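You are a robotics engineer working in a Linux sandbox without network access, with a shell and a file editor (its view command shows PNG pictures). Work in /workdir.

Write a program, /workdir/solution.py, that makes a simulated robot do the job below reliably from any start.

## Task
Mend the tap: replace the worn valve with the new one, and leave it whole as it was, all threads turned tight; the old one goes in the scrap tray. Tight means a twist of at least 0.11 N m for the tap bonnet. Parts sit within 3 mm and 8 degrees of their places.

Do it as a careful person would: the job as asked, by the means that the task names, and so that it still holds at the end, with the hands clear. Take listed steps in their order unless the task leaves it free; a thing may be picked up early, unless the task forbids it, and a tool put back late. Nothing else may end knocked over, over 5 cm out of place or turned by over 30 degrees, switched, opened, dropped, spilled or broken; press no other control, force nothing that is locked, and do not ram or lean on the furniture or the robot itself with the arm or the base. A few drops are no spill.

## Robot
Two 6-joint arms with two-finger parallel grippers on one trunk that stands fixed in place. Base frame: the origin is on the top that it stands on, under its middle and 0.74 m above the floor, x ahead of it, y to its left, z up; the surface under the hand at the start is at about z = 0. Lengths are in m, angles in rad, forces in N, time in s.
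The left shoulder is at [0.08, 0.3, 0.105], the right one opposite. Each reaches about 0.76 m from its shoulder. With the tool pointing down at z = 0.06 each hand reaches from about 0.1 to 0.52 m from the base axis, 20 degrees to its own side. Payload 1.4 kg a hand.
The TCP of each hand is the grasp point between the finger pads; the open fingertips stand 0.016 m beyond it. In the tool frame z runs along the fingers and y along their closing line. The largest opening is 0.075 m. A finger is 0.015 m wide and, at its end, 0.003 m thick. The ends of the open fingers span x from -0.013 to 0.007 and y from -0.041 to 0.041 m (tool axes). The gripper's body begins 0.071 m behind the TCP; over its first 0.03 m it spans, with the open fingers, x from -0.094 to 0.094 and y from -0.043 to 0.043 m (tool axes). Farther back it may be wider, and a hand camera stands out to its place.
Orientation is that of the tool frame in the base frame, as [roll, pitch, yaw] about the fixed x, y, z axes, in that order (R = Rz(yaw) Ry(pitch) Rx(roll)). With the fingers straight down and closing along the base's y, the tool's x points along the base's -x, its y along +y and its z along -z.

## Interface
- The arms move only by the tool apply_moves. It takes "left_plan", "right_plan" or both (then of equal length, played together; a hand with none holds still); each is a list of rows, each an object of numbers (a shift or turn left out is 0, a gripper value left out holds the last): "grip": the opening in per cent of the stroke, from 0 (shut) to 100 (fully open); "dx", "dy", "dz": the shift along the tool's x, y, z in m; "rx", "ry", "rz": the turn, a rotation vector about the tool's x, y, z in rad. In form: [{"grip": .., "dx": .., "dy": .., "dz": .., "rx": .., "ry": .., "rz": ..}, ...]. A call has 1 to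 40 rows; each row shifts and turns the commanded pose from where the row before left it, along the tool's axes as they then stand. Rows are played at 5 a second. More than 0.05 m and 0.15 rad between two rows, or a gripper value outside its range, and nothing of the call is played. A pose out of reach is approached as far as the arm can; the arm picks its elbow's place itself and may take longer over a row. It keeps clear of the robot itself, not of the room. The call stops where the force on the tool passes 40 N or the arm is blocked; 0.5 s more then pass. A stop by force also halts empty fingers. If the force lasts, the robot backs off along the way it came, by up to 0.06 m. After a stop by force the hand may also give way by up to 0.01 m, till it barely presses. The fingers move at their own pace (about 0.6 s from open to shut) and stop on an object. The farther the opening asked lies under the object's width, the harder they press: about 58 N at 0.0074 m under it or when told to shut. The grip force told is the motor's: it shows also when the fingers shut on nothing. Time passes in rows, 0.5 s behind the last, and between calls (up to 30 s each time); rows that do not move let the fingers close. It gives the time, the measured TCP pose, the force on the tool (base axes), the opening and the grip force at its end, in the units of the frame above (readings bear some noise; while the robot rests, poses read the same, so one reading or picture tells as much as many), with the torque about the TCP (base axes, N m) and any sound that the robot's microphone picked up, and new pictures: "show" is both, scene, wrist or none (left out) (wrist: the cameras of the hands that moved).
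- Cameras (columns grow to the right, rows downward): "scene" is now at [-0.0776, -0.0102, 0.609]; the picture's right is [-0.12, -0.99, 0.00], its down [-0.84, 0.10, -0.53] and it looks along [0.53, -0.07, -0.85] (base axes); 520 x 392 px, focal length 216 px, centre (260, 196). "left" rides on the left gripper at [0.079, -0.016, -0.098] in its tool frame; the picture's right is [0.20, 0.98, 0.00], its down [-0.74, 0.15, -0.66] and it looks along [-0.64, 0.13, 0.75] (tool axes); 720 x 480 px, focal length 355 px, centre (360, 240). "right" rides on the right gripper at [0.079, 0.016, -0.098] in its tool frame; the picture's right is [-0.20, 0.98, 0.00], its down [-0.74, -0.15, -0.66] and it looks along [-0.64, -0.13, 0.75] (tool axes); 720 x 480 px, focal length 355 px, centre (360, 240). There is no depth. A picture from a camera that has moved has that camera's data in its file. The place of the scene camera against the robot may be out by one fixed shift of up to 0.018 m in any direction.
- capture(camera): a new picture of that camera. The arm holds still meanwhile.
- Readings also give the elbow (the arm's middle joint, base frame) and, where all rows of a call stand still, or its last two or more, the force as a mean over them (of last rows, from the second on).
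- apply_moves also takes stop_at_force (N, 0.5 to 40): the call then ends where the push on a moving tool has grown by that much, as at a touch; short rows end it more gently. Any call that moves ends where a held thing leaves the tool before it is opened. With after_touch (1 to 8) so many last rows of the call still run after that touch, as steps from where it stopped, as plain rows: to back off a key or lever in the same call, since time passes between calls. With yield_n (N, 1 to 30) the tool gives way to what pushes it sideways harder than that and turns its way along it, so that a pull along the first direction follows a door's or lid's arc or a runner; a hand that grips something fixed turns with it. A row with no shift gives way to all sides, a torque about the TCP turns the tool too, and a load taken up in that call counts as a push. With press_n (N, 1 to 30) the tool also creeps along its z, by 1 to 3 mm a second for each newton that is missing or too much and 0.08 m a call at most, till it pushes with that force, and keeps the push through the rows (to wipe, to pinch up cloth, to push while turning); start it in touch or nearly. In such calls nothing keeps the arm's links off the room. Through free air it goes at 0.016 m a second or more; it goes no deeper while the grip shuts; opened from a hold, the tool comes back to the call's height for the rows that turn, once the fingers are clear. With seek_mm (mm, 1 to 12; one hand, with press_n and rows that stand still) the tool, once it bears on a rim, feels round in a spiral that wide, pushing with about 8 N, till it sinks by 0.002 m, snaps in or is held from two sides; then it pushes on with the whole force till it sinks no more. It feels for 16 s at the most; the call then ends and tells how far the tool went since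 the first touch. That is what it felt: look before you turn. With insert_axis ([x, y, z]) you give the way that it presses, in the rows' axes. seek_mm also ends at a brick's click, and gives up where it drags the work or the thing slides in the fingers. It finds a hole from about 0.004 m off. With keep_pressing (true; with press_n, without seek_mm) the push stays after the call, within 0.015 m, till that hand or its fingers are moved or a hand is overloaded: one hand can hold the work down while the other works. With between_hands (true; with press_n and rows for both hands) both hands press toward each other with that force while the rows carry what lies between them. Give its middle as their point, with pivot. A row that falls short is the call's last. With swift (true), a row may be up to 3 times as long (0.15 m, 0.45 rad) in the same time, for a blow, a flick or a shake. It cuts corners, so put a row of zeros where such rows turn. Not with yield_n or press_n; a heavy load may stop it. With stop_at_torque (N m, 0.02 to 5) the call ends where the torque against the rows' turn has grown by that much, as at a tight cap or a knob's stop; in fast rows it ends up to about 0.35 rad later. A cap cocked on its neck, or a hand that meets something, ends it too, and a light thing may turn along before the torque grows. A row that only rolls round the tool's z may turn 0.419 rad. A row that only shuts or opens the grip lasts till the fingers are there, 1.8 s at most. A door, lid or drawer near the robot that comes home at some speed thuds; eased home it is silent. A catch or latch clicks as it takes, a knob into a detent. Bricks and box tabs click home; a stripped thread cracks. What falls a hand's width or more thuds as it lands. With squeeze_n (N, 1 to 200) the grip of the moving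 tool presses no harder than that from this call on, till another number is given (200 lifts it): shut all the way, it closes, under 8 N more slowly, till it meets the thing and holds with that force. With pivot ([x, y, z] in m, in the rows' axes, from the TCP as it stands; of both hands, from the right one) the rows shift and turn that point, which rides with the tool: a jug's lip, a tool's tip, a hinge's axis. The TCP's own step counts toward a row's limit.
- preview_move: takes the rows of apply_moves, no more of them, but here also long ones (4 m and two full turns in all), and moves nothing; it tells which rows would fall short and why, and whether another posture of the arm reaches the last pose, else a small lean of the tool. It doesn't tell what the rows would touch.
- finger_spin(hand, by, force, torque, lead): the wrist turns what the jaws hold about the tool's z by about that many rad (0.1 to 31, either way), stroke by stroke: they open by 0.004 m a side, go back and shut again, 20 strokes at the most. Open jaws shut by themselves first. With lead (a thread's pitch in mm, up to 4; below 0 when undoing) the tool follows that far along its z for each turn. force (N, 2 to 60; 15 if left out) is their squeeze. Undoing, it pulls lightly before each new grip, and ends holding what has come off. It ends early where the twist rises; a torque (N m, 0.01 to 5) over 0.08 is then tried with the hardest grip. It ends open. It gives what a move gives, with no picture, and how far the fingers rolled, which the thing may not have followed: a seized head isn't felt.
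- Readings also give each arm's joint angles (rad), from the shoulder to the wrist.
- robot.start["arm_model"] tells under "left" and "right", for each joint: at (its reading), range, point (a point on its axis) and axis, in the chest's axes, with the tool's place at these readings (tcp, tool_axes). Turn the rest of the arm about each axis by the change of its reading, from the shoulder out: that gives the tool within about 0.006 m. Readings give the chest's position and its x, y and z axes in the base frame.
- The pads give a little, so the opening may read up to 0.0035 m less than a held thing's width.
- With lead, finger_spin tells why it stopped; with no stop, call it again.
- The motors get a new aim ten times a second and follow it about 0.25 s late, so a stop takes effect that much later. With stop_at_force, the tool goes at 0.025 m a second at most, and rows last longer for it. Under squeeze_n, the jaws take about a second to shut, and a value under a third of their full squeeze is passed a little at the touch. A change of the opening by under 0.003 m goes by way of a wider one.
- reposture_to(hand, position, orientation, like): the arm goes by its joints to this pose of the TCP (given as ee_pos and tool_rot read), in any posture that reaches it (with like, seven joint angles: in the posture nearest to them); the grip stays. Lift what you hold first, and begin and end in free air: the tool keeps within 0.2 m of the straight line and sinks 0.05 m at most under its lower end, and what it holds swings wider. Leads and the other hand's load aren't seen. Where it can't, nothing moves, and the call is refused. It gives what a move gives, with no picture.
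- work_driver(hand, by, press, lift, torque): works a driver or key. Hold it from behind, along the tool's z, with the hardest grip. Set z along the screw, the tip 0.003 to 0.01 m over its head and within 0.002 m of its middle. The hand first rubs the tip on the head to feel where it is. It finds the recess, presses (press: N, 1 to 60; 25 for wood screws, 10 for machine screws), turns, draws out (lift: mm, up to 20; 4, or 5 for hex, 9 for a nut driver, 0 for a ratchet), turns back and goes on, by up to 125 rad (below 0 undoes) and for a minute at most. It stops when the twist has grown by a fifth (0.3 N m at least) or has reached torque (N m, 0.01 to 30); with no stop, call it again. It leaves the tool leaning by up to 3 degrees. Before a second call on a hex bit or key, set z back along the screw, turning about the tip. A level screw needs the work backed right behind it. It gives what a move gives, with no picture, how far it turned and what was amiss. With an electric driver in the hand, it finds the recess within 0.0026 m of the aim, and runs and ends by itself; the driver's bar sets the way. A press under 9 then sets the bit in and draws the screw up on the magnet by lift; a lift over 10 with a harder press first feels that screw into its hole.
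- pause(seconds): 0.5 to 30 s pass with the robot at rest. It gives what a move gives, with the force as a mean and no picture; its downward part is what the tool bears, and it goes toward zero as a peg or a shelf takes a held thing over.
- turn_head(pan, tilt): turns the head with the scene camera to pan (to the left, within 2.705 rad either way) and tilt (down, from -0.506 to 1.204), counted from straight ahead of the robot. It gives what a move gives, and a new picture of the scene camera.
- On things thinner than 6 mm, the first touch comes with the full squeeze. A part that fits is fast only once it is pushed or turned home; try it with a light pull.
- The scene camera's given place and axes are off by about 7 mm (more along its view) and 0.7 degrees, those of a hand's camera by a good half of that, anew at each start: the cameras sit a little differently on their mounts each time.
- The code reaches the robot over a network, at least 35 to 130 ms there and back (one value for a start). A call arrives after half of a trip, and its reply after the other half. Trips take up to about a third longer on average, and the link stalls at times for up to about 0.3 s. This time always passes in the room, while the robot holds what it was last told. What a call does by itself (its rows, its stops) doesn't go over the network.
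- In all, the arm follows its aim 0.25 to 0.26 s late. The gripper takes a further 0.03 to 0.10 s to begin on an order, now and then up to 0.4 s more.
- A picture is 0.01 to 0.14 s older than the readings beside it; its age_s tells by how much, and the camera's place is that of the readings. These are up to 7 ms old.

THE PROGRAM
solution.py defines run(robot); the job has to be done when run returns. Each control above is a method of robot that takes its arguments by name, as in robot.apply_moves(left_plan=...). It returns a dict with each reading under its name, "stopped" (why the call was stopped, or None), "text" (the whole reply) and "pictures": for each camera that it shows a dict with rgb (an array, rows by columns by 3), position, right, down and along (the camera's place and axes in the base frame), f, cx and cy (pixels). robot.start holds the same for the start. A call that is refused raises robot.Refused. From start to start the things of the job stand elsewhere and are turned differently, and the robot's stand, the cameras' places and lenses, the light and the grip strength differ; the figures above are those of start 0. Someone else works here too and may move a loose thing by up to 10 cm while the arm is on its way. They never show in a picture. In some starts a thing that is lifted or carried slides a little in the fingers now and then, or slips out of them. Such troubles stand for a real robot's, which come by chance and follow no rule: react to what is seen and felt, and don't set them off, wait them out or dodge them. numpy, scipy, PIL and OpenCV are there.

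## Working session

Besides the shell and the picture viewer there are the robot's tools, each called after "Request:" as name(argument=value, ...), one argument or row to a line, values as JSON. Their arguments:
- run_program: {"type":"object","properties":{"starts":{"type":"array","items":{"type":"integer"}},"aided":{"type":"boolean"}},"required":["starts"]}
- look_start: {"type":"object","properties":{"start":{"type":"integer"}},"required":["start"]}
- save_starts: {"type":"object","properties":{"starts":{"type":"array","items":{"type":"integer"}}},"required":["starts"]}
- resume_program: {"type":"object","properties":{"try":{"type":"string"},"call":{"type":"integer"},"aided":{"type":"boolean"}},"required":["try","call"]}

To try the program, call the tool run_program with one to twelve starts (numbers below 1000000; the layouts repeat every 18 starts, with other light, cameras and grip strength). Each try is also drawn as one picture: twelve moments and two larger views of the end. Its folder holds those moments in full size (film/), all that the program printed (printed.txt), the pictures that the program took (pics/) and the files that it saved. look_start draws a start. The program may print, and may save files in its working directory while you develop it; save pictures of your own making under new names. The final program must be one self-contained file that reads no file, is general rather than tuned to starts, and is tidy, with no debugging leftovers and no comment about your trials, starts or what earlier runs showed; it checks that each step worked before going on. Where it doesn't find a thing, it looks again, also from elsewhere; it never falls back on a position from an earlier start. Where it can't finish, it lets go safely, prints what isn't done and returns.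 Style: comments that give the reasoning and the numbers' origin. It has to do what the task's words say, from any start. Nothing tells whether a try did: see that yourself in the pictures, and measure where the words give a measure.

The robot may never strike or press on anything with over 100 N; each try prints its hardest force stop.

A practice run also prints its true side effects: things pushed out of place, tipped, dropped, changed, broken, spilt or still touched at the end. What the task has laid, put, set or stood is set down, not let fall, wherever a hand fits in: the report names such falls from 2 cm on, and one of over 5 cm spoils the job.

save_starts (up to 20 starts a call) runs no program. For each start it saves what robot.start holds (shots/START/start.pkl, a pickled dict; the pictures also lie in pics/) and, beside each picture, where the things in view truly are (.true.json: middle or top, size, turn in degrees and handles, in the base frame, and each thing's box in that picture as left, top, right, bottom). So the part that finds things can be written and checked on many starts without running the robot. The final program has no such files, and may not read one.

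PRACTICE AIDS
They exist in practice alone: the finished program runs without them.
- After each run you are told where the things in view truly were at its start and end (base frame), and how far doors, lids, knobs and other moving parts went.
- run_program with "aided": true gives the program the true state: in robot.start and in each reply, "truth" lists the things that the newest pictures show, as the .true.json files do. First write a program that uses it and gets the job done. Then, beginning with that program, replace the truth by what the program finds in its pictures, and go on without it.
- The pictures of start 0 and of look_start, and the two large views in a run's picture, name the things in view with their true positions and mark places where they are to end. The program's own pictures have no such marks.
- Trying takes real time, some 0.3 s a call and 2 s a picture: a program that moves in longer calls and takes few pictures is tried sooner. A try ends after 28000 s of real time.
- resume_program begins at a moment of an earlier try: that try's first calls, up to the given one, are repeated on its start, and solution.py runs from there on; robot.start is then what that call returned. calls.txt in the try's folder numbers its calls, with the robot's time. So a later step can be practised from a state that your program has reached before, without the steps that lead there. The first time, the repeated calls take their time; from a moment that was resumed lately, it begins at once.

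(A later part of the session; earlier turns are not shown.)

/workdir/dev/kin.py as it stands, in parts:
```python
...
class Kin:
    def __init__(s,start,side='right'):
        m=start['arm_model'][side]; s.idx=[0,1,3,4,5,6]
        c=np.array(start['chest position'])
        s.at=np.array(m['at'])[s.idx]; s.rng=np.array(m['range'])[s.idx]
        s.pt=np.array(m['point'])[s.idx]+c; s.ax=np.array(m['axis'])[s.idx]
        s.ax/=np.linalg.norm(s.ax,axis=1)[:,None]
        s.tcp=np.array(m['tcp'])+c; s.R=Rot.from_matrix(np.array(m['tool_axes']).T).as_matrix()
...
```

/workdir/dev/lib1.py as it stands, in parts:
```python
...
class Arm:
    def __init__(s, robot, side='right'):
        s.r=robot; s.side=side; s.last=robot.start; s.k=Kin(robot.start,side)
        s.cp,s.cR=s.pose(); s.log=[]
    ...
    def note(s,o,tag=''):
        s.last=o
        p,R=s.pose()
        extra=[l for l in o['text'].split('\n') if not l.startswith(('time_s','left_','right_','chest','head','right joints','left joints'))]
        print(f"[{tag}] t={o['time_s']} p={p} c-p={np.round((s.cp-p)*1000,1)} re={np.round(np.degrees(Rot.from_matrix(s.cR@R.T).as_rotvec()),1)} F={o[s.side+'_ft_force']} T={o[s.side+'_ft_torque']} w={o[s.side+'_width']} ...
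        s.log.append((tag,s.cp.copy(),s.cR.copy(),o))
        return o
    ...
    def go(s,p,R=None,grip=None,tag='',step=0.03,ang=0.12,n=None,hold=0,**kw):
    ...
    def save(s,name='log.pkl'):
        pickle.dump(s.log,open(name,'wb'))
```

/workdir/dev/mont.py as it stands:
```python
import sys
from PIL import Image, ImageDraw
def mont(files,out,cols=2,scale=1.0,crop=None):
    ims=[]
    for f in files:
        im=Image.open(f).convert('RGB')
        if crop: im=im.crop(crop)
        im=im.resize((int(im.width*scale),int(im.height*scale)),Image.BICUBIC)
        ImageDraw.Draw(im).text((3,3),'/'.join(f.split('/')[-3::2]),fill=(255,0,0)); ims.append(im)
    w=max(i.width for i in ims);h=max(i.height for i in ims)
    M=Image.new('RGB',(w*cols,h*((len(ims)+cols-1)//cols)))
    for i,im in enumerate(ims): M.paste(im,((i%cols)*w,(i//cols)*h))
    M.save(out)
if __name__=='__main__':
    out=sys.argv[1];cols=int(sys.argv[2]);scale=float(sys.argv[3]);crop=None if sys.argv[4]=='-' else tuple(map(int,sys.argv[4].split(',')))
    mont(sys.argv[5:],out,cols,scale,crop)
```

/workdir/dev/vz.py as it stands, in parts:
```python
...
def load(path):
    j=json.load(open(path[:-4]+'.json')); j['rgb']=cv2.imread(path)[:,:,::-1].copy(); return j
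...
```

```bash
cd /workdir; grep -v "new valve\|tap bonnet" runs/004_start0/printed.txt | cut -c1-200 | sed "s/'size': [^]]*\], //; s/ stop=None \[\]//" | head -50; F=($(ls runs/004_start0/pics/*right.png)); echo ${#F[@]}; python3 dev/mont.py /tmp/a.png 4 1.2 200,60,530,380 ${F[@]:1}
```

```text
[up] t=1.2 p=[ 0.3524 -0.281   0.1579] c-p=[-2.4  1.   2.1] re=[-0.2 -0.4 -0.2] F=[2.2, 0.6, 0.6] T=[0.01, 0.0, 0.0] w=0.075 gf=0.1
[tap] t=3.4 p=[ 0.2474 -0.159   0.1635] c-p=[-1.4 -1.   1.5] re=[-0.1  0.1  0.1] F=[0.9, 0.3, 0.1] T=[0.0, 0.02, 0.06] w=0.075 gf=0.1
[y] t=4.2 p=[ 0.2473 -0.1589  0.1635] c-p=[-1.3 -0.1  1.5] re=[-0.1  0.1  0.1] F=[0.8, 0.0, -0.8] T=[0.02, -0.04, 0.06] w=0.075 gf=0.0
[y] t=5.1 p=[ 0.2469 -0.1582  0.1636] c-p=[-0.9  0.2  1.4] re=[-0.1  0.1  0.1] F=[-0.8, -1.2, 0.1] T=[0.02, -0.02, 0.03] w=0.075 gf=0.0
[y] t=5.9 p=[ 0.2463 -0.1575  0.1636] c-p=[-0.3  0.5  1.4] re=[-0.1  0.1  0.1] F=[0.8, -1.9, -0.9] T=[0.03, 0.01, 0.03] w=0.075 gf=0.0
[y] t=6.7 p=[ 0.2462 -0.1572  0.1636] c-p=[-0.2  1.2  1.4] re=[-0.1  0.1  0.1] F=[0.1, -0.1, -1.0] T=[0.0, 0.03, 0.01] w=0.075 gf=0.1
[y] t=7.6 p=[ 0.2456 -0.1563  0.1641] c-p=[0.4 1.3 0.9] re=[-0.1  0.1  0.1] F=[-1.1, -0.6, -0.3] T=[0.0, -0.01, 0.04] w=0.075 gf=0.1
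[y] t=8.4 p=[ 0.2453 -0.1558  0.1643] c-p=[0.7 1.8 0.7] re=[-0.1  0.1  0.1] F=[-1.1, -0.5, -0.7] T=[0.04, -0.02, -0.03] w=0.075 gf=0.1
[y] t=9.2 p=[ 0.2453 -0.1542  0.1646] c-p=[0.7 1.2 0.4] re=[-0.1  0.1  0.1] F=[-1.3, -2.0, -1.4] T=[0.03, -0.01, 0.01] w=0.075 gf=0.0
[y] t=10.0 p=[ 0.2452 -0.1537  0.1647] c-p=[0.8 1.7 0.3] re=[-0.1  0.1  0.1] F=[-0.5, -1.5, -1.6] T=[-0.03, 0.01, 0.01] w=0.075 gf=0.0
[-y] t=10.8 p=[ 0.2452 -0.1537  0.1647] c-p=[0.8 0.7 0.3] re=[-0.1  0.1  0. ] F=[-1.0, -2.2, -1.4] T=[0.01, -0.02, 0.03] w=0.075 gf=0.0
[-y] t=11.7 p=[ 0.2454 -0.1541  0.1649] c-p=[0.6 0.1 0.1] re=[-0.1  0.   0.1] F=[-0.6, -0.5, -1.0] T=[0.0, 0.0, 0.01] w=0.075 gf=0.0
[-y] t=12.5 p=[ 0.2459 -0.1545  0.1648] c-p=[ 0.1 -0.5  0.2] re=[-0.1  0.1  0.2] F=[-0.6, -0.1, -0.8] T=[0.02, -0.01, -0.03] w=0.075 gf=0.1
[-y] t=13.3 p=[ 0.2459 -0.1545  0.1649] c-p=[ 0.1 -1.5  0.1] re=[-0.1  0.1  0.2] F=[-0.1, -0.6, -0.4] T=[0.01, 0.0, -0.03] w=0.075 gf=0.1
[-y] t=14.2 p=[ 0.246  -0.1549  0.1649] c-p=[ 0.  -2.1  0.1] re=[-0.1  0.1  0.2] F=[-0.2, 0.4, 0.4] T=[-0.01, 0.0, -0.01] w=0.075 gf=0.1
[-y] t=15.3 p=[ 0.2464 -0.1559  0.1649] c-p=[-0.4 -2.1  0.1] re=[-0.1  0.1  0.2] F=[2.0, 0.4, -0.3] T=[0.02, -0.01, -0.02] w=0.075 gf=0.0
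[-y] t=16.1 p=[ 0.247  -0.1565  0.1647] c-p=[-1.  -2.5  0.3] re=[-0.1  0.1  0.2] F=[0.9, 0.6, 0.0] T=[0.04, -0.03, -0.04] w=0.075 gf=0.1
[-y] t=17.0 p=[ 0.2474 -0.1576  0.1646] c-p=[-1.4 -2.4  0.4] re=[-0.   0.   0.2] F=[0.5, 1.9, 1.5] T=[-0.01, -0.01, -0.03] w=0.075 gf=0.0
[-y] t=17.8 p=[ 0.2476 -0.1591  0.1642] c-p=[-1.6 -1.9  0.8] re=[-0.   0.   0.2] F=[1.2, 1.7, -0.1] T=[0.0, 0.0, -0.04] w=0.075 gf=0.0
[-y] t=18.6 p=[ 0.2477 -0.1595  0.1642] c-p=[-1.7 -2.5  0.8] re=[-0.  -0.1  0.2] F=[1.0, 1.9, 0.9] T=[0.01, 0.01, -0.03] w=0.075 gf=0.0
[tap] t=20.1 p=[ 0.246  -0.1599  0.16  ] c-p=[ 0.  -0.1  0. ] re=[ 0.2 -0.5 -0.2] F=[0.3, 0.9, 1.3] T=[-0.04, 0.05, -0.01] w=0.0449 gf=0.1
[down] t=21.9 p=[ 0.246  -0.1597  0.1281] c-p=[ 0.  -0.3 -0.1] re=[ 0.3 -0.5 -0.1] F=[1.1, 0.7, 1.1] T=[0.0, -0.01, 0.03] w=0.0449 gf=0.0
[close] t=24.6 p=[ 0.2457 -0.1595  0.128 ] c-p=[ 0.3 -0.5  0. ] re=[ 0.2 -0.2 -0.2] F=[1.3, -0.3, 0.7] T=[0.01, 0.01, 0.01] w=0.0281 gf=28.2
     {'name': 'tap lever', 'centre': [0.233, -0.16, 0.12], 'yaw': -90.0, 'tilt': 0, 'foot_top_z': [0.111, 0.128]}
[pull] t=25.6 p=[ 0.2448 -0.16    0.1283] c-p=[1.2 0.  5.7] re=[ 0.3 -0.4 -0.2] F=[-0.7, -0.6, -4.6] T=[0.03, 0.02, -0.02] w=0.0281 gf=27.5
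     {'name': 'tap lever', 'centre': [0.233, -0.16, 0.12], 'yaw': -90.0, 'tilt': 0, 'foot_top_z': [0.111, 0.128]}
[pull] t=26.6 p=[ 0.2463 -0.1597  0.136 ] c-p=[-0.3 -0.3  4. ] re=[ 0.2 -0.3 -0.1] F=[-0.5, -0.9, -1.7] T=[0.01, -0.03, -0.05] w=0.0281 gf=27.3 stop=None ['heard: pop']
     {'name': 'tap lever', 'centre': [0.234, -0.16, 0.128], 'yaw': -90.0, 'tilt': 0, 'foot_top_z': [0.119, 0.136]}
[pull] t=27.7 p=[ 0.2449 -0.1597  0.1417] c-p=[ 1.1 -0.3  4.3] re=[ 0.3 -0.5 -0.2] F=[-1.2, -0.6, -2.7] T=[-0.02, 0.0, 0.04] w=0.0281 gf=27.5
     {'name': 'tap lever', 'centre': [0.233, -0.16, 0.133], 'yaw': -90.0, 'tilt': 0, 'foot_top_z': [0.125, 0.142]}
[pull] t=28.7 p=[ 0.2456 -0.1602  0.1485] c-p=[0.4 0.2 3.5] re=[ 0.2 -0.4 -0.1] F=[-1.1, -0.1, -1.6] T=[-0.02, -0.01, -0.02] w=0.0281 gf=28.3
     {'name': 'tap lever', 'centre': [0.233, -0.16, 0.14], 'yaw': -90.0, 'tilt': 0, 'foot_top_z': [0.132, 0.149]}
[pull] t=29.8 p=[ 0.2456 -0.1601  0.1547] c-p=[0.4 0.1 3.3] re=[ 0.2 -0.2 -0.1] F=[-0.8, -0.7, -1.4] T=[0.0, 0.0, -0.01] w=0.0281 gf=27.6
     {'name': 'tap lever', 'centre': [0.233, -0.16, 0.146], 'yaw': -90.0, 'tilt': 0, 'foot_top_z': [0.138, 0.155]}
[pull] t=30.8 p=[ 0.2452 -0.1606  0.1613] c-p=[0.8 0.6 2.7] re=[ 0.1 -0.2 -0.1] F=[-1.3, 0.1, -2.3] T=[0.01, 0.01, 0.0] w=0.0281 gf=27.9
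     {'name': 'tap lever', 'centre': [0.233, -0.16, 0.153], 'yaw': -90.0, 'tilt': 0, 'foot_top_z': [0.144, 0.161]}
[over] t=32.4 p=[ 0.2458 -0.042   0.1652] c-p=[ 0.2  2.  -0.2] re=[-0.4  0.1 -0.1] F=[-1.6, -1.6, -1.7] T=[0.04, -0.01, 0.01] w=0.0281 gf=27.7
     {'name': 'tap lever', 'centre': [0.234, -0.042, 0.155], 'yaw': -90.0, 'tilt': 0, 'foot_top_z': [0.146, 0.164]}
[down] t=34.1 p=[ 0.2465 -0.039   0.0349] c-p=[-0.5 -1.  -4.9] re=[-0.7  0.3 -0. ] F=[-0.4, 1.1, 0.8] T=[0.01, 0.04, 0.0] w=0.0281 gf=27.6
     {'name': 'tap lever', 'centre': [0.235, -0.041, 0.025], 'yaw': -90.0, 'tilt': 1, 'foot_top_z': [0.016, 0.034]}
[down] t=35.7 p=[ 0.2465 -0.0387  0.021 ] c-p=[-0.5 -1.3 -5. ] re=[-0.6  0.2 -0. ] F=[-0.4, -0.3, 1.6] T=[-0.03, -0.01, -0.01] w=0.0281 gf=27.6
     {'name': 'tap lever', 'centre': [0.235, -0.041, 0.011], 'yaw': -90.0, 'tilt': 1, 'foot_top_z': [0.002, 0.02]}
[open] t=37.5 p=[ 0.2458 -0.0392  0.0197] c-p=[ 0.2 -0.8 -3.7] re=[-0.5  0.2 -0. ] F=[1.0, 0.0, 0.5] T=[-0.02, 0.04, 0.02] w=0.0451 gf=0.1
     {'name': 'tap lever', 'centre': [0.235, -0.041, 0.009], 'yaw': -90.0, 'tilt': 0, 'foot_top_z': [0.0, 0.017]}
[up] t=39.2 p=[ 0.246  -0.0404  0.1567] c-p=[0.  0.4 3.3] re=[ 0.1 -0.3 -0.1] F=[-1.2, -2.0, -1.7] T=[0.05, -0.03, 0.02] w=0.0451 gf=0.1
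     {'name': 'tap lever', 'centre': [0.235, -0.041, 0.009], 'yaw': -90.0, 'tilt': 0, 'foot_top_z': [0.0, 0.017]}
[tap] t=41.2 p=[ 0.2466 -0.1574  0.1605] c-p=[-0.6 -2.6 -0.5] re=[ 0.2 -0.   0. ] F=[2.0, 1.3, 1.2] T=[-0.01, 0.03, -0.01] w=0.0561 gf=0.1
     {'name': 'tap lever', 'centre': [0.235, -0.041, 0.009], 'yaw': -90.0, 'tilt': 0, 'foot_top_z': [0.0, 0.017]}
[down] t=43.5 p=[ 0.2451 -0.1587  0.1053] c-p=[ 0.9 -1.3 -1.3] re=[ 0.3 -0.1  0. ] F=[0.8, -0.3, 0.4] T=[-0.04, 0.02, 0.03] w=0.0561 gf=0.1
     {'name': 'tap lever', 'centre': [0.235, -0.041, 0.009], 'yaw': -90.0, 'tilt': 0, 'foot_top_z': [0.0, 0.017]}
14
```

View /tmp/a.png

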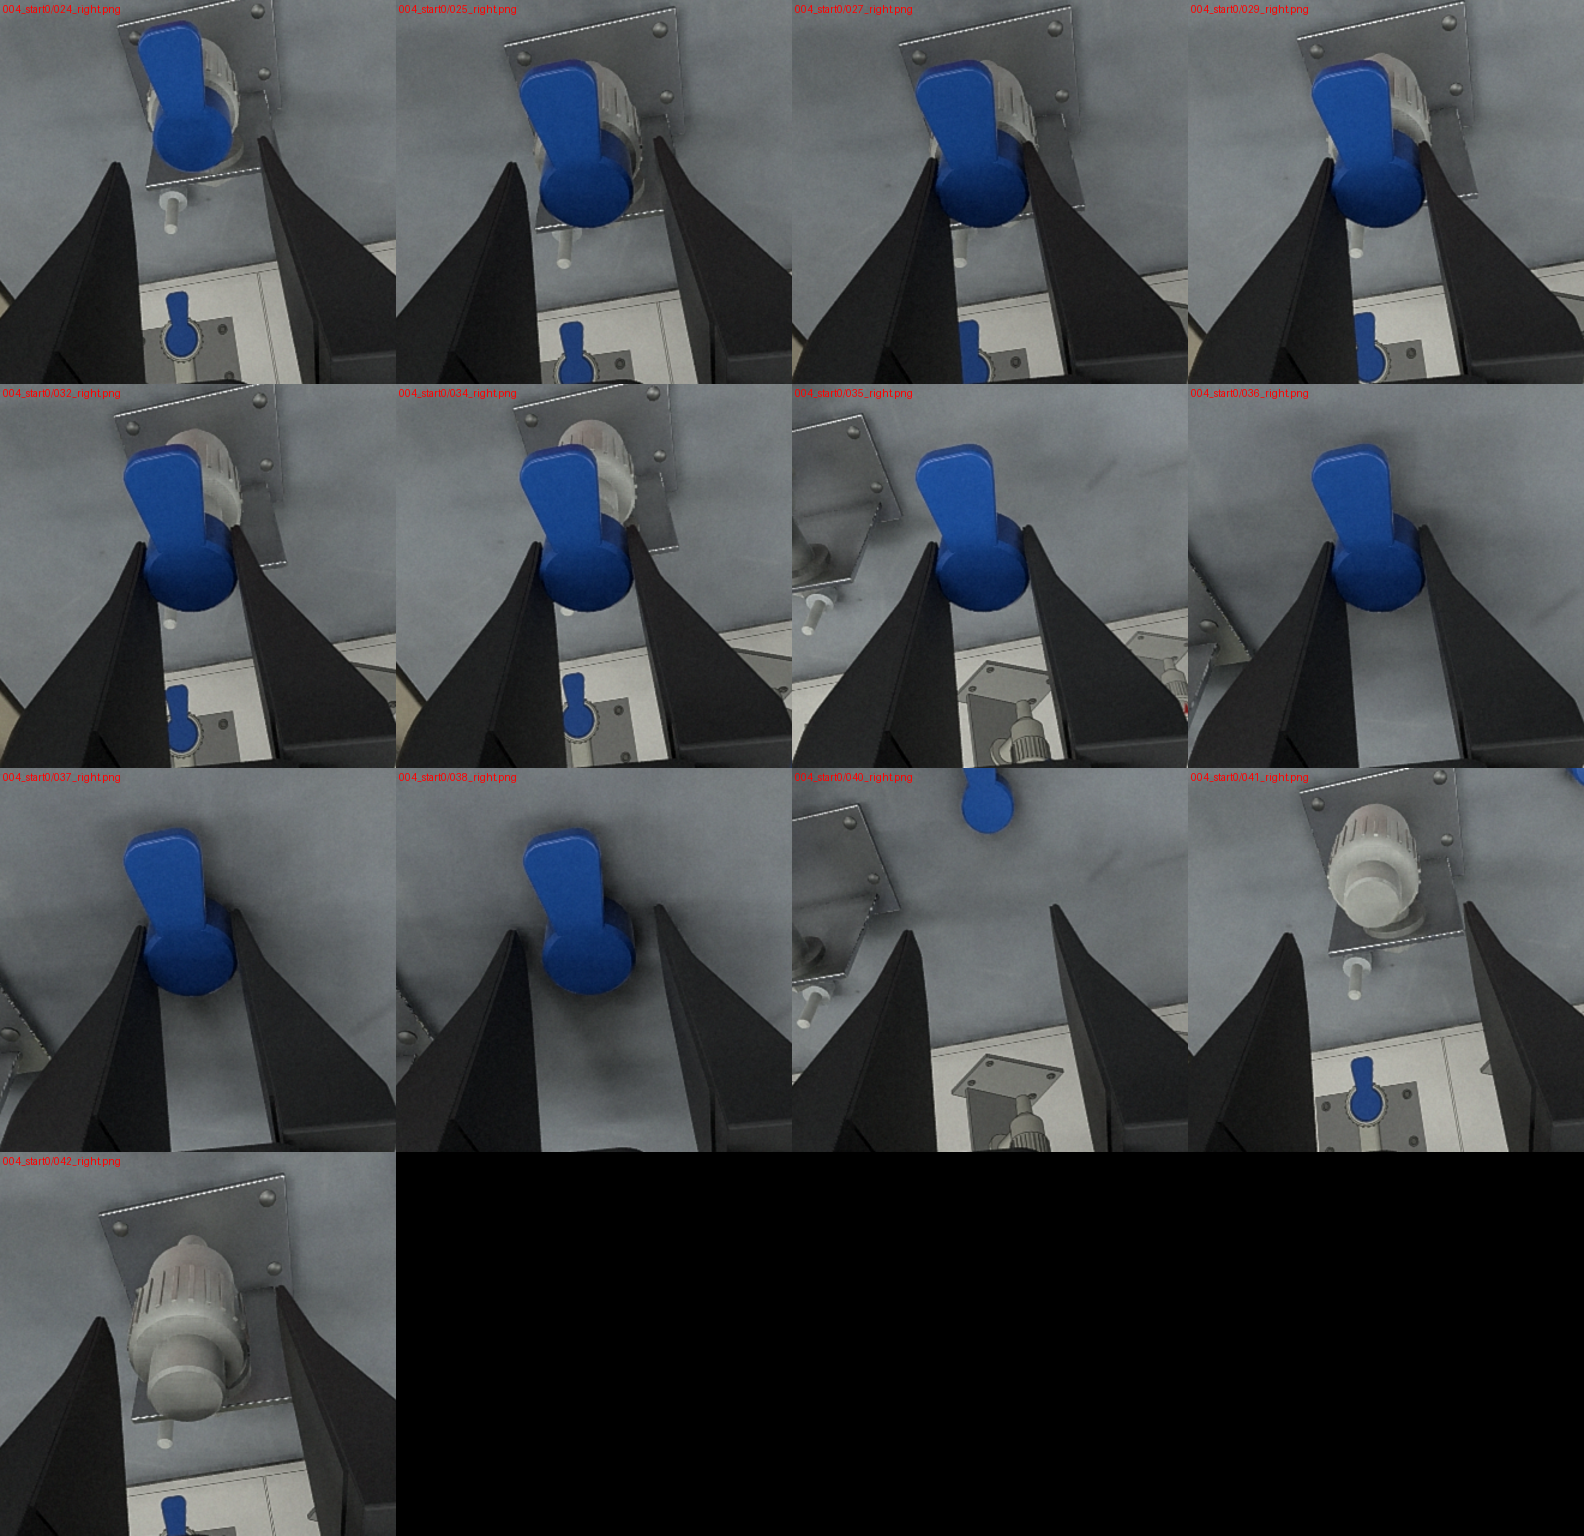

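```bash
cd /workdir; python3 - <<'EOF'
import pickle
st=pickle.load(open('shots/0/start.pkl','rb'))
open('dev/am0.py','w').write('AM0='+repr({'arm_model':st['arm_model'],'chest position':st['chest position']})+'\n')
EOF
sed -i "s/s.k=Kin(robot.start,side)/s.k=Kin(robot.start if 'arm_model' in robot.start else AM0,side)/" dev/lib1.py
cat > dev/e3.py <<'EOF'
def run(robot):
    a=Arm(robot)
    print(list(robot.start.keys()))
    P=pose_at
    def tr(tag=''):
        for t in a.last.get('truth',[]):
            if t['name'].startswith('tap') and 'leaf' not in t['name'] and 'scrap' not in t['name'] and 'lever' not in t['name'] or 'worn' in t['name']: print('   ',tag,t)
    a.cp,a.cR=P([0.246,-0.16,0.104],0,0.0)
    a.go(*P([0.246,-0.16,0.104],0.65,0.0),tag='roll',hold=2,show='wrist'); tr()
    for i in range(6):
        o=robot.finger_spin(hand='right',by=-6.28,force=30,lead=-2)
        a.note(o,'spin'); print(o['right_joint angles'], [k for k in o if not k.startswith(('left','right'))])
        o=robot.capture(camera='right'); 
        if i==0: print(o.keys())
        a.last={**a.last,'truth':o.get('truth',[])}; tr()
        if a.last['right_grasp_force']>3: break
    a.save()
EOF
cat dev/kin.py dev/am0.py dev/lib1.py dev/e3.py > solution.py
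```

```text
(no output)
```

Request:
resume_program(
  try="004_start0",
  call=36,
  aided=true,
)

```text
start 0: the program ran to its end; ended at 276 s after 13 calls; force stops 0; side effects: tap bonnet is still touched; picture: runs/005_start0/film.png
truly, at the start (base frame, m): new valve middle [0.359, -0.201, 0.024], turned 90.0 degrees; tap bonnet middle [0.246, -0.16, 0.104], turned -90.0 degrees; tap lever middle [0.233, -0.16, 0.12], turned -90.0 degrees; tap scrap top [0.143, -0.151, 0.004], turned -145.0 degrees; pulley frame middle [0.376, 0.36, 0.038], turned -90.0 degrees; cover plate middle [0.486, 0.36, 0.015], turned -90.0 degrees; cable guard middle [0.436, 0.16, 0.02], turned -90.0 degrees; rubber bumper middle [0.261, 0.325, 0.009], turned -90.0 degrees; star knob middle [0.261, 0.255, 0.009], turned -90.0 degrees; pulley wheel middle [0.346, 0.16, 0.01], turned -90.0 degrees; long spacer middle [0.261, 0.395, 0.02], turned -90.0 degrees; short spacer middle [0.256, 0.185, 0.005], turned -90.0 degrees; brass bush middle [0.256, 0.12, 0.014], turned -90.0 degrees; tap leaflet middle [0.543, -0.091, 0.133], turned -86.0 degrees; pulley leaflet middle [0.665, 0.36, 0.133], turned -90.0 degrees; yellow mailer left lid wing middle [0.364, -0.533, 0.002], turned to 0.0 degrees (shut 90.0, open 0.0)
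truly, at the end (base frame, m): new valve middle [0.359, -0.201, 0.024], turned 90.0 degrees; tap bonnet middle [0.245, -0.161, 0.111], turned 7.0 degrees; tap lever middle [0.235, -0.041, 0.009], turned -90.0 degrees; tap scrap top [0.143, -0.151, 0.004], turned -145.0 degrees; pulley frame middle [0.376, 0.36, 0.038], turned -90.0 degrees; cover plate middle [0.486, 0.36, 0.015], turned -90.0 degrees; scrap tray middle [0.143, -0.151, 0.013], turned -145.0 degrees; cable guard middle [0.436, 0.16, 0.02], turned -90.0 degrees; rubber bumper middle [0.261, 0.325, 0.009], turned -90.0 degrees; star knob middle [0.261, 0.255, 0.009], turned -90.0 degrees; pulley wheel middle [0.346, 0.16, 0.01], turned -90.0 degrees; long spacer middle [0.261, 0.395, 0.02], turned -90.0 degrees; short spacer middle [0.256, 0.185, 0.005], turned -90.0 degrees; brass bush middle [0.256, 0.12, 0.014], turned -90.0 degrees; pulley leaflet middle [0.665, 0.36, 0.133], turned -90.0 degrees; pulley wheel middle [0.346, 0.56, 0.01], turned -90.0 degrees
truly, parts that move: yellow mailer left lid wing turns from 90 (shut) to 0 (open) degrees: 0 at the start, 0 to 0 on the way, 0 at the end; yellow mailer left inner wall turns from 90 (shut) to 0 (open) degrees: 0 at the start, 0 to 0 on the way, 0 at the end
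 ['fingers rolled: -6.283', 'strokes: 4']
[0.632, -0.016, 0.0, 1.897, 1.218, 1.574, 0.086] ['stopped', 'text', 'time_s', 'chest position', 'chest axes', 'head pan, tilt', 'fingers rolled', 'strokes', 'truth', 'pictures']
     {'name': 'tap bonnet', 'centre': [0.246, -0.16, 0.108], 'size': [0.037, 0.037, 0.042], 'yaw': -103.0, 'tilt': 0, 'foot_top_z': [0.087, 0.129]}
[spin] t=171.2 p=[ 0.2458 -0.1597  0.112 ] c-p=[ 0.2 -0.3 -8. ] re=[-1.8  2.8  8. ] F=[0.5, -0.8, -0.2] T=[0.0, 0.0, -0.01] w=0.0547 gf=0.1 stop=None ['fingers rolled: -6.283', 'strokes: 4']
[0.63, -0.035, 0.0, 1.902, 1.218, 1.578, 0.12] ['stopped', 'text', 'time_s', 'chest position', 'chest axes', 'head pan, tilt', 'fingers rolled', 'strokes', 'truth', 'pictures']
     {'name': 'tap bonnet', 'centre': [0.246, -0.16, 0.11], 'size': [0.037, 0.037, 0.042], 'yaw': -107.0, 'tilt': 0, 'foot_top_z': [0.089, 0.131]}
[spin] t=210.9 p=[ 0.2446 -0.1599  0.1203] c-p=[  1.4  -0.1 -16.3] re=[-2.8  3.8 11.1] F=[-0.7, -0.4, -1.4] T=[0.02, -0.02, -0.04] w=0.055 gf=0.0 stop=None ['fingers rolled: -6.283', 'strokes: 4']
[0.623, -0.065, 0.0, 1.895, 1.229, 1.578, 0.166] ['stopped', 'text', 'time_s', 'chest position', 'chest axes', 'head pan, tilt', 'fingers rolled', 'strokes', 'truth', 'pictures']
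     {'name': 'tap bonnet', 'centre': [0.246, -0.16, 0.11], 'size': [0.037, 0.037, 0.042], 'yaw': -110.0, 'tilt': 0, 'foot_top_z': [0.09, 0.131]}
[spin] t=252.1 p=[ 0.244  -0.1594  0.1289] c-p=[  2.   -0.6 -24.9] re=[-3.8  4.5 13.5] F=[-0.2, 0.7, 1.2] T=[0.0, 0.01, -0.02] w=0.0542 gf=0.1 stop=None ['fingers rolled: -6.283', 'strokes: 4']
[0.616, -0.086, 0.0, 1.878, 1.246, 1.574, 0.202] ['stopped', 'text', 'time_s', 'chest position', 'chest axes', 'head pan, tilt', 'fingers rolled', 'strokes', 'truth', 'pictures']
     {'name': 'tap bonnet', 'centre': [0.246, -0.16, 0.11], 'size': [0.037, 0.037, 0.042], 'yaw': -107.0, 'tilt': 0, 'foot_top_z': [0.09, 0.131]}
[spin] t=276.1 p=[ 0.2417 -0.16    0.1329] c-p=[  4.3   0.  -28.9] re=[-5.9  2.  74.1] F=[0.3, 0.3, 0.1] T=[0.0, 0.01, -0.04] w=0.0209 gf=25.8 stop=the grip shut on nothing ['fingers rolled: -2.094', 'strokes: 2', 'stopped: the grip shut on nothing']
[0.475, -0.197, 0.0, 1.97, 1.267, 1.559, 1.119] ['stopped', 'text', 'time_s', 'chest position', 'chest axes', 'head pan, tilt', 'fingers rolled', 'strokes', 'truth', 'pictures']
     {'name': 'tap bonnet', 'centre': [0.245, -0.161, 0.111], 'size': [0.037, 0.037, 0.042], 'yaw': 7.0, 'tilt': 6, 'foot_top_z': [0.088, 0.134]}
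```

```bash
cd /workdir; head -16 runs/005_start0/printed.txt | cut -c1-300| sed "s/'size': [^]]*\], //; s/ stop=None \[\]//" ; F=($(ls runs/005_start0/pics/*right.png)); echo ${#F[@]}; python3 dev/mont.py /tmp/a.png 4 1.2 200,60,530,380 ${F[@]: -8}
```

```text
['stopped', 'text', 'time_s', 'left_ee_pos', 'left_tool_rot', 'left_ft_force', 'left_mean force', 'left_ft_torque', 'left_width', 'left_grasp_force', 'left_joint angles', 'left_elbow', 'right_ee_pos', 'right_tool_rot', 'right_ft_force', 'right_mean force', 'right_ft_torque', 'right_width', 'right_gr
[roll] t=45.7 p=[ 0.2436 -0.1619  0.1036] c-p=[2.4 1.9 0.4] re=[ 0.2 -0.3  0.3] F=[0.1, -1.0, 0.2] T=[0.0, -0.04, 0.01] w=0.0561 gf=0.1
     {'name': 'tap bonnet', 'centre': [0.246, -0.16, 0.104], 'yaw': -90.0, 'tilt': 0, 'foot_top_z': [0.084, 0.125]}
[spin] t=92.3 p=[ 0.2458 -0.1595  0.106 ] c-p=[ 0.2 -0.5 -2. ] re=[-0.7  0.5  3.3] F=[1.3, 0.1, 0.4] T=[0.0, -0.01, 0.02] w=0.0566 gf=0.0 stop=None ['fingers rolled: -6.283', 'strokes: 5']
[0.635, 0.009, 0.0, 1.89, 1.229, 1.566, 0.044] ['stopped', 'text', 'time_s', 'chest position', 'chest axes', 'head pan, tilt', 'fingers rolled', 'strokes', 'truth', 'pictures']
dict_keys(['stopped', 'text', 'taken', 'truth', 'pictures'])
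     {'name': 'tap bonnet', 'centre': [0.246, -0.16, 0.106], 'yaw': -95.0, 'tilt': 0, 'foot_top_z': [0.086, 0.127]}
[spin] t=130.7 p=[ 0.2467 -0.1596  0.1095] c-p=[-0.7 -0.4 -5.5] re=[-1.3  2.   5.9] F=[-0.5, 0.2, 0.3] T=[0.0, 0.0, -0.02] w=0.0559 gf=0.0 stop=None ['fingers rolled: -6.283', 'strokes: 4']
[0.632, -0.016, 0.0, 1.897, 1.218, 1.574, 0.086] ['stopped', 'text', 'time_s', 'chest position', 'chest axes', 'head pan, tilt', 'fingers rolled', 'strokes', 'truth', 'pictures']
     {'name': 'tap bonnet', 'centre': [0.246, -0.16, 0.108], 'yaw': -103.0, 'tilt': 0, 'foot_top_z': [0.087, 0.129]}
[spin] t=171.2 p=[ 0.2458 -0.1597  0.112 ] c-p=[ 0.2 -0.3 -8. ] re=[-1.8  2.8  8. ] F=[0.5, -0.8, -0.2] T=[0.0, 0.0, -0.01] w=0.0547 gf=0.1 stop=None ['fingers rolled: -6.283', 'strokes: 4']
[0.63, -0.035, 0.0, 1.902, 1.218, 1.578, 0.12] ['stopped', 'text', 'time_s', 'chest position', 'chest axes', 'head pan, tilt', 'fingers rolled', 'strokes', 'truth', 'pictures']
     {'name': 'tap bonnet', 'centre': [0.246, -0.16, 0.11], 'yaw': -107.0, 'tilt': 0, 'foot_top_z': [0.089, 0.131]}
[spin] t=210.9 p=[ 0.2446 -0.1599  0.1203] c-p=[  1.4  -0.1 -16.3] re=[-2.8  3.8 11.1] F=[-0.7, -0.4, -1.4] T=[0.02, -0.02, -0.04] w=0.055 gf=0.0 stop=None ['fingers rolled: -6.283', 'strokes: 4']
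[0.623, -0.065, 0.0, 1.895, 1.229, 1.578, 0.166] ['stopped', 'text', 'time_s', 'chest position', 'chest axes', 'head pan, tilt', 'fingers rolled', 'strokes', 'truth', 'pictures']
     {'name': 'tap bonnet', 'centre': [0.246, -0.16, 0.11], 'yaw': -110.0, 'tilt': 0, 'foot_top_z': [0.09, 0.131]}
8
```

View /tmp/a.png

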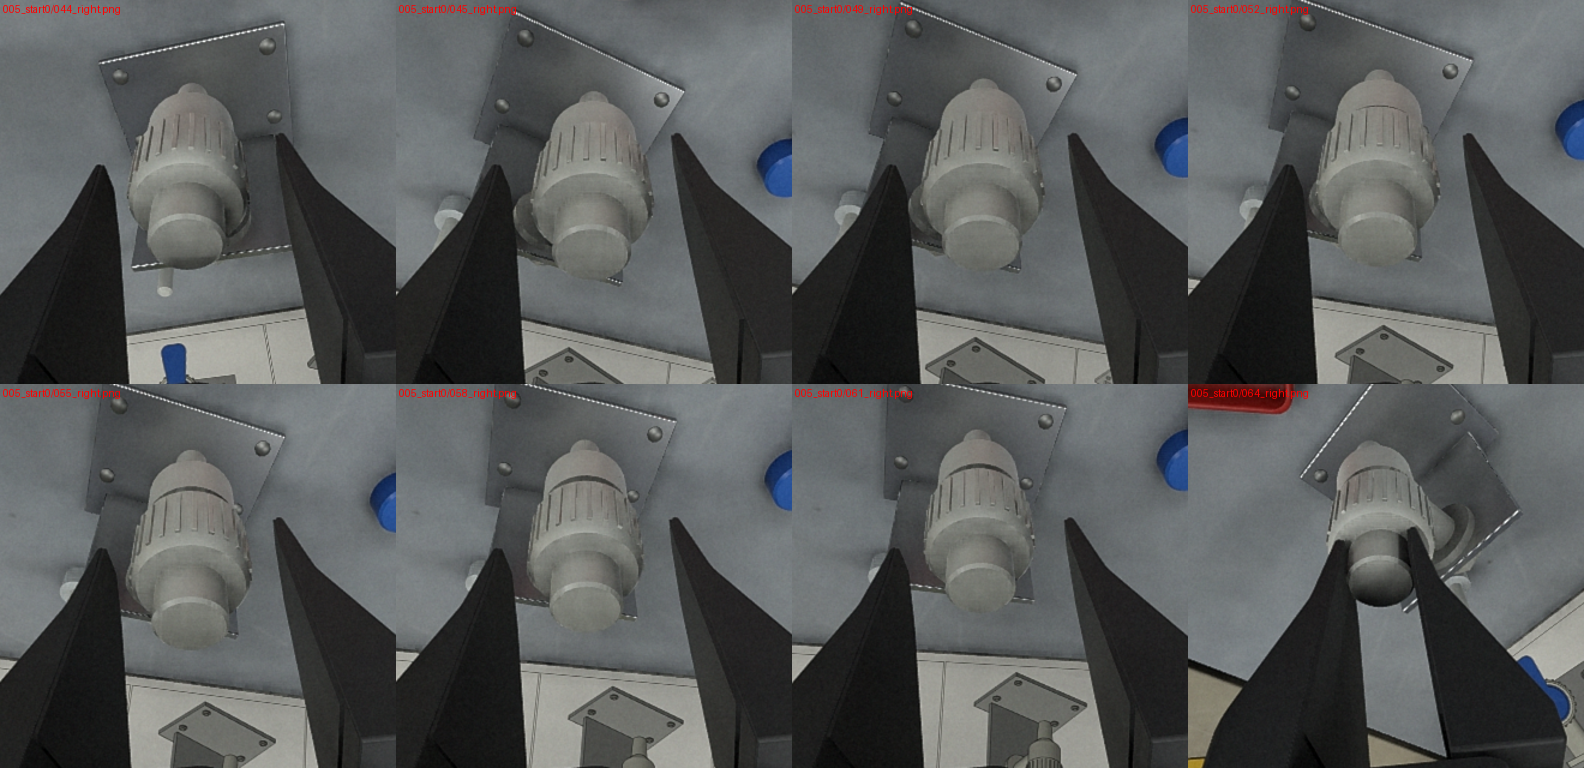

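```bash
cd /workdir; cat > dev/e3.py <<'EOF'
def run(robot):
    a=Arm(robot)
    P=pose_at
    def tr(tag='',k=('bonnet','worn','spring')):
        for t in a.last.get('truth',[]):
            if any(x in t['name'] for x in k): print('   ',tag,t)
    a.cp,a.cR=P([0.246,-0.16,0.104],0,0.0)
    az=0.645; z=0.104
    def roll(yaw,z,**kw):
        p,R=P([0.246,-0.16,z],yaw)
        d=yaw-roll.yaw; n=int(np.ceil(abs(d)/0.4)); dz=(a.cp[2]-z)/n
        rows=[dict(rz=-d/n,dz=float(dz)) for i in range(n)]
        o=robot.apply_moves(right_plan=rows,**kw); a.cp,a.cR=p,R; roll.yaw=yaw
        return a.note(o,'roll')
    roll.yaw=0
    def grip(g,**kw): a.note(robot.apply_moves(right_plan=[dict(grip=g)],**kw),'grip')
    for i in range(6):
        roll(az-1.8,z)
        grip(0,squeeze_n=40)
        z+=3.6/6.283*0.002
        roll(az+1.8,z,show='wrist'); tr()
        if i<5: grip(62)
    a.go(a.cp+[0,0,0.015],n=3,tag='lift',show='wrist');tr()
    a.go(a.cp+[0,0,0.02],n=3,tag='lift',show='wrist');tr()
    roll(az,0.165,show='wrist');tr()
    a.go(*P([0.30,-0.06,0.16],az),tag='over',show='both');tr()
    a.go(*P([0.30,-0.06,0.035],az),tag='down',show='wrist');tr()
    a.go(*P([0.30,-0.06,0.015],az),tag='down',show='wrist',step=0.005,hold=2);tr()
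    grip(70,show='wrist'); tr()
    a.go(*P([0.30,-0.06,0.06],az),tag='up',show='wrist');tr()
    a.go(*P([0.30,-0.06,0.15],az),tag='up',show='wrist');tr()
    a.go(*P([0.246,-0.16,0.15],az),tag='tap',show='both');tr()
    a.go(*P([0.246,-0.16,0.125],az),tag='tap',show='wrist');tr()
    a.go(*P([0.246,-0.16,0.105],az),tag='tap',show='wrist');tr()
    a.save()
EOF
cat dev/kin.py dev/am0.py dev/lib1.py dev/e3.py > solution.py
```

```text
(no output)
```

Request:
resume_program(
  try="004_start0",
  call=36,
  aided=true,
)

```text
start 0: the program crashed; ended at 89 s after 26 calls; force stops 0; side effects: tap bonnet is still touched; picture: runs/006_start0/film.png
truly, at the start (base frame, m): new valve middle [0.359, -0.201, 0.024], turned 90.0 degrees; tap bonnet middle [0.246, -0.16, 0.104], turned -90.0 degrees; tap lever middle [0.233, -0.16, 0.12], turned -90.0 degrees; tap scrap top [0.143, -0.151, 0.004], turned -145.0 degrees; pulley frame middle [0.376, 0.36, 0.038], turned -90.0 degrees; cover plate middle [0.486, 0.36, 0.015], turned -90.0 degrees; cable guard middle [0.436, 0.16, 0.02], turned -90.0 degrees; rubber bumper middle [0.261, 0.325, 0.009], turned -90.0 degrees; star knob middle [0.261, 0.255, 0.009], turned -90.0 degrees; pulley wheel middle [0.346, 0.16, 0.01], turned -90.0 degrees; long spacer middle [0.261, 0.395, 0.02], turned -90.0 degrees; short spacer middle [0.256, 0.185, 0.005], turned -90.0 degrees; brass bush middle [0.256, 0.12, 0.014], turned -90.0 degrees; tap leaflet middle [0.543, -0.091, 0.133], turned -86.0 degrees; pulley leaflet middle [0.665, 0.36, 0.133], turned -90.0 degrees; yellow mailer left lid wing middle [0.364, -0.533, 0.002], turned to 0.0 degrees (shut 90.0, open 0.0)
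truly, at the end (base frame, m): valve spring middle [0.246, -0.16, 0.1], turned -90.0 degrees; tap bonnet middle [0.244, -0.161, 0.142], turned 27.0 degrees; tap lever middle [0.235, -0.041, 0.009], turned -90.0 degrees; worn valve middle [0.246, -0.16, 0.097], turned -90.0 degrees; tap scrap top [0.143, -0.151, 0.004], turned -145.0 degrees; pulley frame middle [0.376, 0.36, 0.038], turned -90.0 degrees; cover plate middle [0.486, 0.36, 0.015], turned -90.0 degrees; scrap tray middle [0.143, -0.151, 0.013], turned -145.0 degrees; cable guard middle [0.436, 0.16, 0.02], turned -90.0 degrees; rubber bumper middle [0.261, 0.325, 0.009], turned -90.0 degrees; star knob middle [0.261, 0.255, 0.009], turned -90.0 degrees; pulley wheel middle [0.346, 0.16, 0.01], turned -90.0 degrees; long spacer middle [0.261, 0.395, 0.02], turned -90.0 degrees; short spacer middle [0.256, 0.185, 0.005], turned -90.0 degrees; brass bush middle [0.256, 0.12, 0.014], turned -90.0 degrees; pulley leaflet middle [0.665, 0.36, 0.133], turned -90.0 degrees
truly, parts that move: yellow mailer left lid wing turns from 90 (shut) to 0 (open) degrees: 0 at the start, 0 to 0 on the way, 0 at the end
tap bonnet', 'centre': [0.246, -0.16, 0.11], 'size': [0.037, 0.037, 0.042], 'yaw': -179.0, 'tilt': 0, 'foot_top_z': [0.089, 0.131]}
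[grip] t=79.7 p=[ 0.2475 -0.1584  0.1097] c-p=[-1.5 -1.6  0. ] re=[-0.3 -0.1  0.4] F=[0.1, 1.3, 0.9] T=[0.03, 0.01, -0.01] w=0.0468 gf=0.0 stop=None []
[roll] t=82.2 p=[ 0.2486 -0.1572  0.1094] c-p=[-2.6 -2.8  0.3] re=[-0.2  0.6 -0.8] F=[1.8, 0.5, 0.6] T=[0.03, -0.06, 0.01] w=0.0468 gf=0.1 stop=None []
[grip] t=83.4 p=[ 0.2465 -0.1589  0.1084] c-p=[-0.5 -1.1  1.3] re=[ 0.  -0.1 -0.5] F=[0.2, 0.4, 0.2] T=[0.01, -0.1, 0.01] w=0.0365 gf=37.7 stop=None []
[roll] t=85.9 p=[ 0.2479 -0.1583  0.1096] c-p=[-1.9 -1.7  1.3] re=[-0.1 -0.3  0.8] F=[-0.3, 0.9, -0.2] T=[0.01, -0.04, -0.04] w=0.0363 gf=36.5 stop=None []
     {'name': 'tap bonnet', 'centre': [0.246, -0.16, 0.11], 'size': [0.037, 0.037, 0.042], 'yaw': 26.0, 'tilt': 0, 'foot_top_z': [0.09, 0.131]}
[lift] t=87.1 p=[ 0.2451 -0.1602  0.1194] c-p=[0.9 0.2 6.5] re=[ 0.3 -0.8  0.2] F=[0.6, -1.1, -0.7] T=[0.04, 0.0, -0.02] w=0.0363 gf=35.9 stop=None []
     {'name': 'tap bonnet', 'centre': [0.244, -0.162, 0.12], 'size': [0.037, 0.037, 0.042], 'yaw': 27.0, 'tilt': 1, 'foot_top_z': [0.099, 0.142]}
[lift] t=88.4 p=[ 0.2453 -0.1604  0.1404] c-p=[0.7 0.4 5.5] re=[ 0.3 -0.8  0.1] F=[-0.6, -1.5, -1.5] T=[0.04, 0.0, 0.0] w=0.0363 gf=36.3 stop=None []
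     {'name': 'valve spring', 'centre': [0.246, -0.16, 0.1], 'size': [0.014, 0.013, 0.022], 'yaw': -90.0, 'tilt': 0, 'foot_top_z': [0.089, 0.111]}
     {'name': 'tap bonnet', 'centre': [0.244, -0.162, 0.141], 'size': [0.037, 0.037, 0.042], 'yaw': 27.0, 'tilt': 1, 'foot_top_z': [0.12, 0.162]}
     {'name': 'worn valve', 'centre': [0.246, -0.16, 0.097], 'size': [0.021, 0.021, 0.047], 'yaw': -90.0, 'tilt': 0, 'foot_top_z': [0.073, 0.12]}
Traceback (most recent call last):
  File "solution.py", line 104, in run
    roll(az,0.165,show='wrist');tr()
    ~~~~^^^^^^^^^^^^^^^^^^^^^^^
  File "solution.py", line 92, in roll
    o=robot.apply_moves(right_plan=rows,**kw); a.cp,a.cR=p,R; roll.yaw=yaw
Refused: row 1 steps farther than a row can; nothing moved
```

```bash
cd /workdir; cat runs/006_start0/printed.txt | cut -c1-300| sed "s/ stop=None \[\]//; s/'name': //; s/'centre': //; s/'size': \[0.037[^]]*\], //; s/'foot_top_z': //" | grep -v "^\[grip" | head -60; F=($(ls runs/006_start0/pics/*right.png)); echo ${#F[@]}; python3 dev/mont.py /tmp/a.png 4 1.2 200,30,530,350 ${F[@]: -12}; tail -1 runs/006_start0/calls.txt
```

```text
[roll] t=44.7 p=[ 0.2479 -0.1574  0.1045] c-p=[-1.9 -2.6 -0.5] re=[-0.   0.2 -1. ] F=[1.9, 0.7, 1.2] T=[0.02, -0.02, 0.04] w=0.0561 gf=0.0
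[roll] t=49.0 p=[ 0.2475 -0.1582  0.1063] c-p=[-1.5 -1.8 -1.2] re=[-0.3 -0.   0.6] F=[-0.1, 0.5, 2.1] T=[0.05, 0.04, -0.05] w=0.0363 gf=37.6
     {'tap bonnet', [0.246, -0.16, 0.105], 'yaw': 115.0, 'tilt': 0, [0.085, 0.126]}
[roll] t=52.6 p=[ 0.2483 -0.1575  0.1058] c-p=[-2.3 -2.5 -0.7] re=[-0.2  0.4 -0.7] F=[-1.4, -0.3, -0.1] T=[0.0, -0.01, -0.02] w=0.0463 gf=0.0
[roll] t=56.8 p=[ 0.2483 -0.1585  0.1076] c-p=[-2.3 -1.5 -1.3] re=[-0.1 -0.1  1. ] F=[0.0, -1.5, 0.1] T=[0.34, -0.24, -0.06] w=0.0363 gf=33.7
     {'tap bonnet', [0.246, -0.16, 0.107], 'yaw': -50.0, 'tilt': 0, [0.086, 0.127]}
[roll] t=60.3 p=[ 0.2485 -0.158   0.1072] c-p=[-2.5 -2.  -0.9] re=[-0.2  0.3 -1. ] F=[1.1, 0.9, 0.7] T=[0.01, -0.06, 0.02] w=0.0463 gf=0.0
[roll] t=63.9 p=[ 0.2476 -0.1583  0.1088] c-p=[-1.6 -1.7 -1.4] re=[-0.5 -0.1  1.3] F=[0.2, 0.1, 2.0] T=[0.26, -0.13, -0.02] w=0.0363 gf=37.5
     {'tap bonnet', [0.246, -0.16, 0.108], 'yaw': 147.0, 'tilt': 0, [0.087, 0.128]}
[roll] t=67.4 p=[ 0.2485 -0.1571  0.1076] c-p=[-2.5 -2.9 -0.2] re=[-0.4  0.5 -0.8] F=[0.3, -0.1, 0.0] T=[0.0, 0.0, -0.01] w=0.0462 gf=0.0
[roll] t=71.0 p=[ 0.2479 -0.1586  0.1096] c-p=[-1.9 -1.4 -1. ] re=[-0.3  0.   1. ] F=[1.7, 0.4, 2.5] T=[0.03, 0.2, -0.02] w=0.0364 gf=38.8
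     {'tap bonnet', [0.246, -0.16, 0.109], 'yaw': -18.0, 'tilt': 0, [0.088, 0.129]}
[roll] t=74.5 p=[ 0.2486 -0.1577  0.108 ] c-p=[-2.6 -2.3  0.6] re=[-0.2  0.6 -1. ] F=[2.3, 1.7, 0.6] T=[-0.02, -0.03, -0.04] w=0.0463 gf=0.1
[roll] t=78.7 p=[ 0.2477 -0.1585  0.1097] c-p=[-1.7 -1.5  0. ] re=[-0.4  0.1  0.7] F=[1.6, 1.2, 0.7] T=[0.01, 0.02, -0.1] w=0.0358 gf=34.0
     {'tap bonnet', [0.246, -0.16, 0.11], 'yaw': -179.0, 'tilt': 0, [0.089, 0.131]}
[roll] t=82.2 p=[ 0.2486 -0.1572  0.1094] c-p=[-2.6 -2.8  0.3] re=[-0.2  0.6 -0.8] F=[1.8, 0.5, 0.6] T=[0.03, -0.06, 0.01] w=0.0468 gf=0.1
[roll] t=85.9 p=[ 0.2479 -0.1583  0.1096] c-p=[-1.9 -1.7  1.3] re=[-0.1 -0.3  0.8] F=[-0.3, 0.9, -0.2] T=[0.01, -0.04, -0.04] w=0.0363 gf=36.5
     {'tap bonnet', [0.246, -0.16, 0.11], 'yaw': 26.0, 'tilt': 0, [0.09, 0.131]}
[lift] t=87.1 p=[ 0.2451 -0.1602  0.1194] c-p=[0.9 0.2 6.5] re=[ 0.3 -0.8  0.2] F=[0.6, -1.1, -0.7] T=[0.04, 0.0, -0.02] w=0.0363 gf=35.9
     {'tap bonnet', [0.244, -0.162, 0.12], 'yaw': 27.0, 'tilt': 1, [0.099, 0.142]}
[lift] t=88.4 p=[ 0.2453 -0.1604  0.1404] c-p=[0.7 0.4 5.5] re=[ 0.3 -0.8  0.1] F=[-0.6, -1.5, -1.5] T=[0.04, 0.0, 0.0] w=0.0363 gf=36.3
     {'valve spring', [0.246, -0.16, 0.1], 'size': [0.014, 0.013, 0.022], 'yaw': -90.0, 'tilt': 0, [0.089, 0.111]}
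     {'tap bonnet', [0.244, -0.162, 0.141], 'yaw': 27.0, 'tilt': 1, [0.12, 0.162]}
     {'worn valve', [0.246, -0.16, 0.097], 'size': [0.021, 0.021, 0.047], 'yaw': -90.0, 'tilt': 0, [0.073, 0.12]}
Traceback (most recent call last):
  File "solution.py", line 104, in run
    roll(az,0.165,show='wrist');tr()
    ~~~~^^^^^^^^^^^^^^^^^^^^^^^
  File "solution.py", line 92, in roll
    o=robot.apply_moves(right_plan=rows,**kw); a.cp,a.cR=p,R; roll.yaw=yaw
Refused: row 1 steps farther than a row can; nothing moved
9
61 88.4 s apply_movesTraceback (most recent call last):
  File "/workdir/dev/mont.py", line 16, in <module>
    mont(sys.argv[5:],out,cols,scale,crop)
    ~~~~^^^^^^^^^^^^^^^^^^^^^^^^^^^^^^^^^^
  File "/workdir/dev/mont.py", line 10, in mont
    w=max(i.width for i in ims);h=max(i.height for i in ims)
ValueError: max() iterable argument is empty
```

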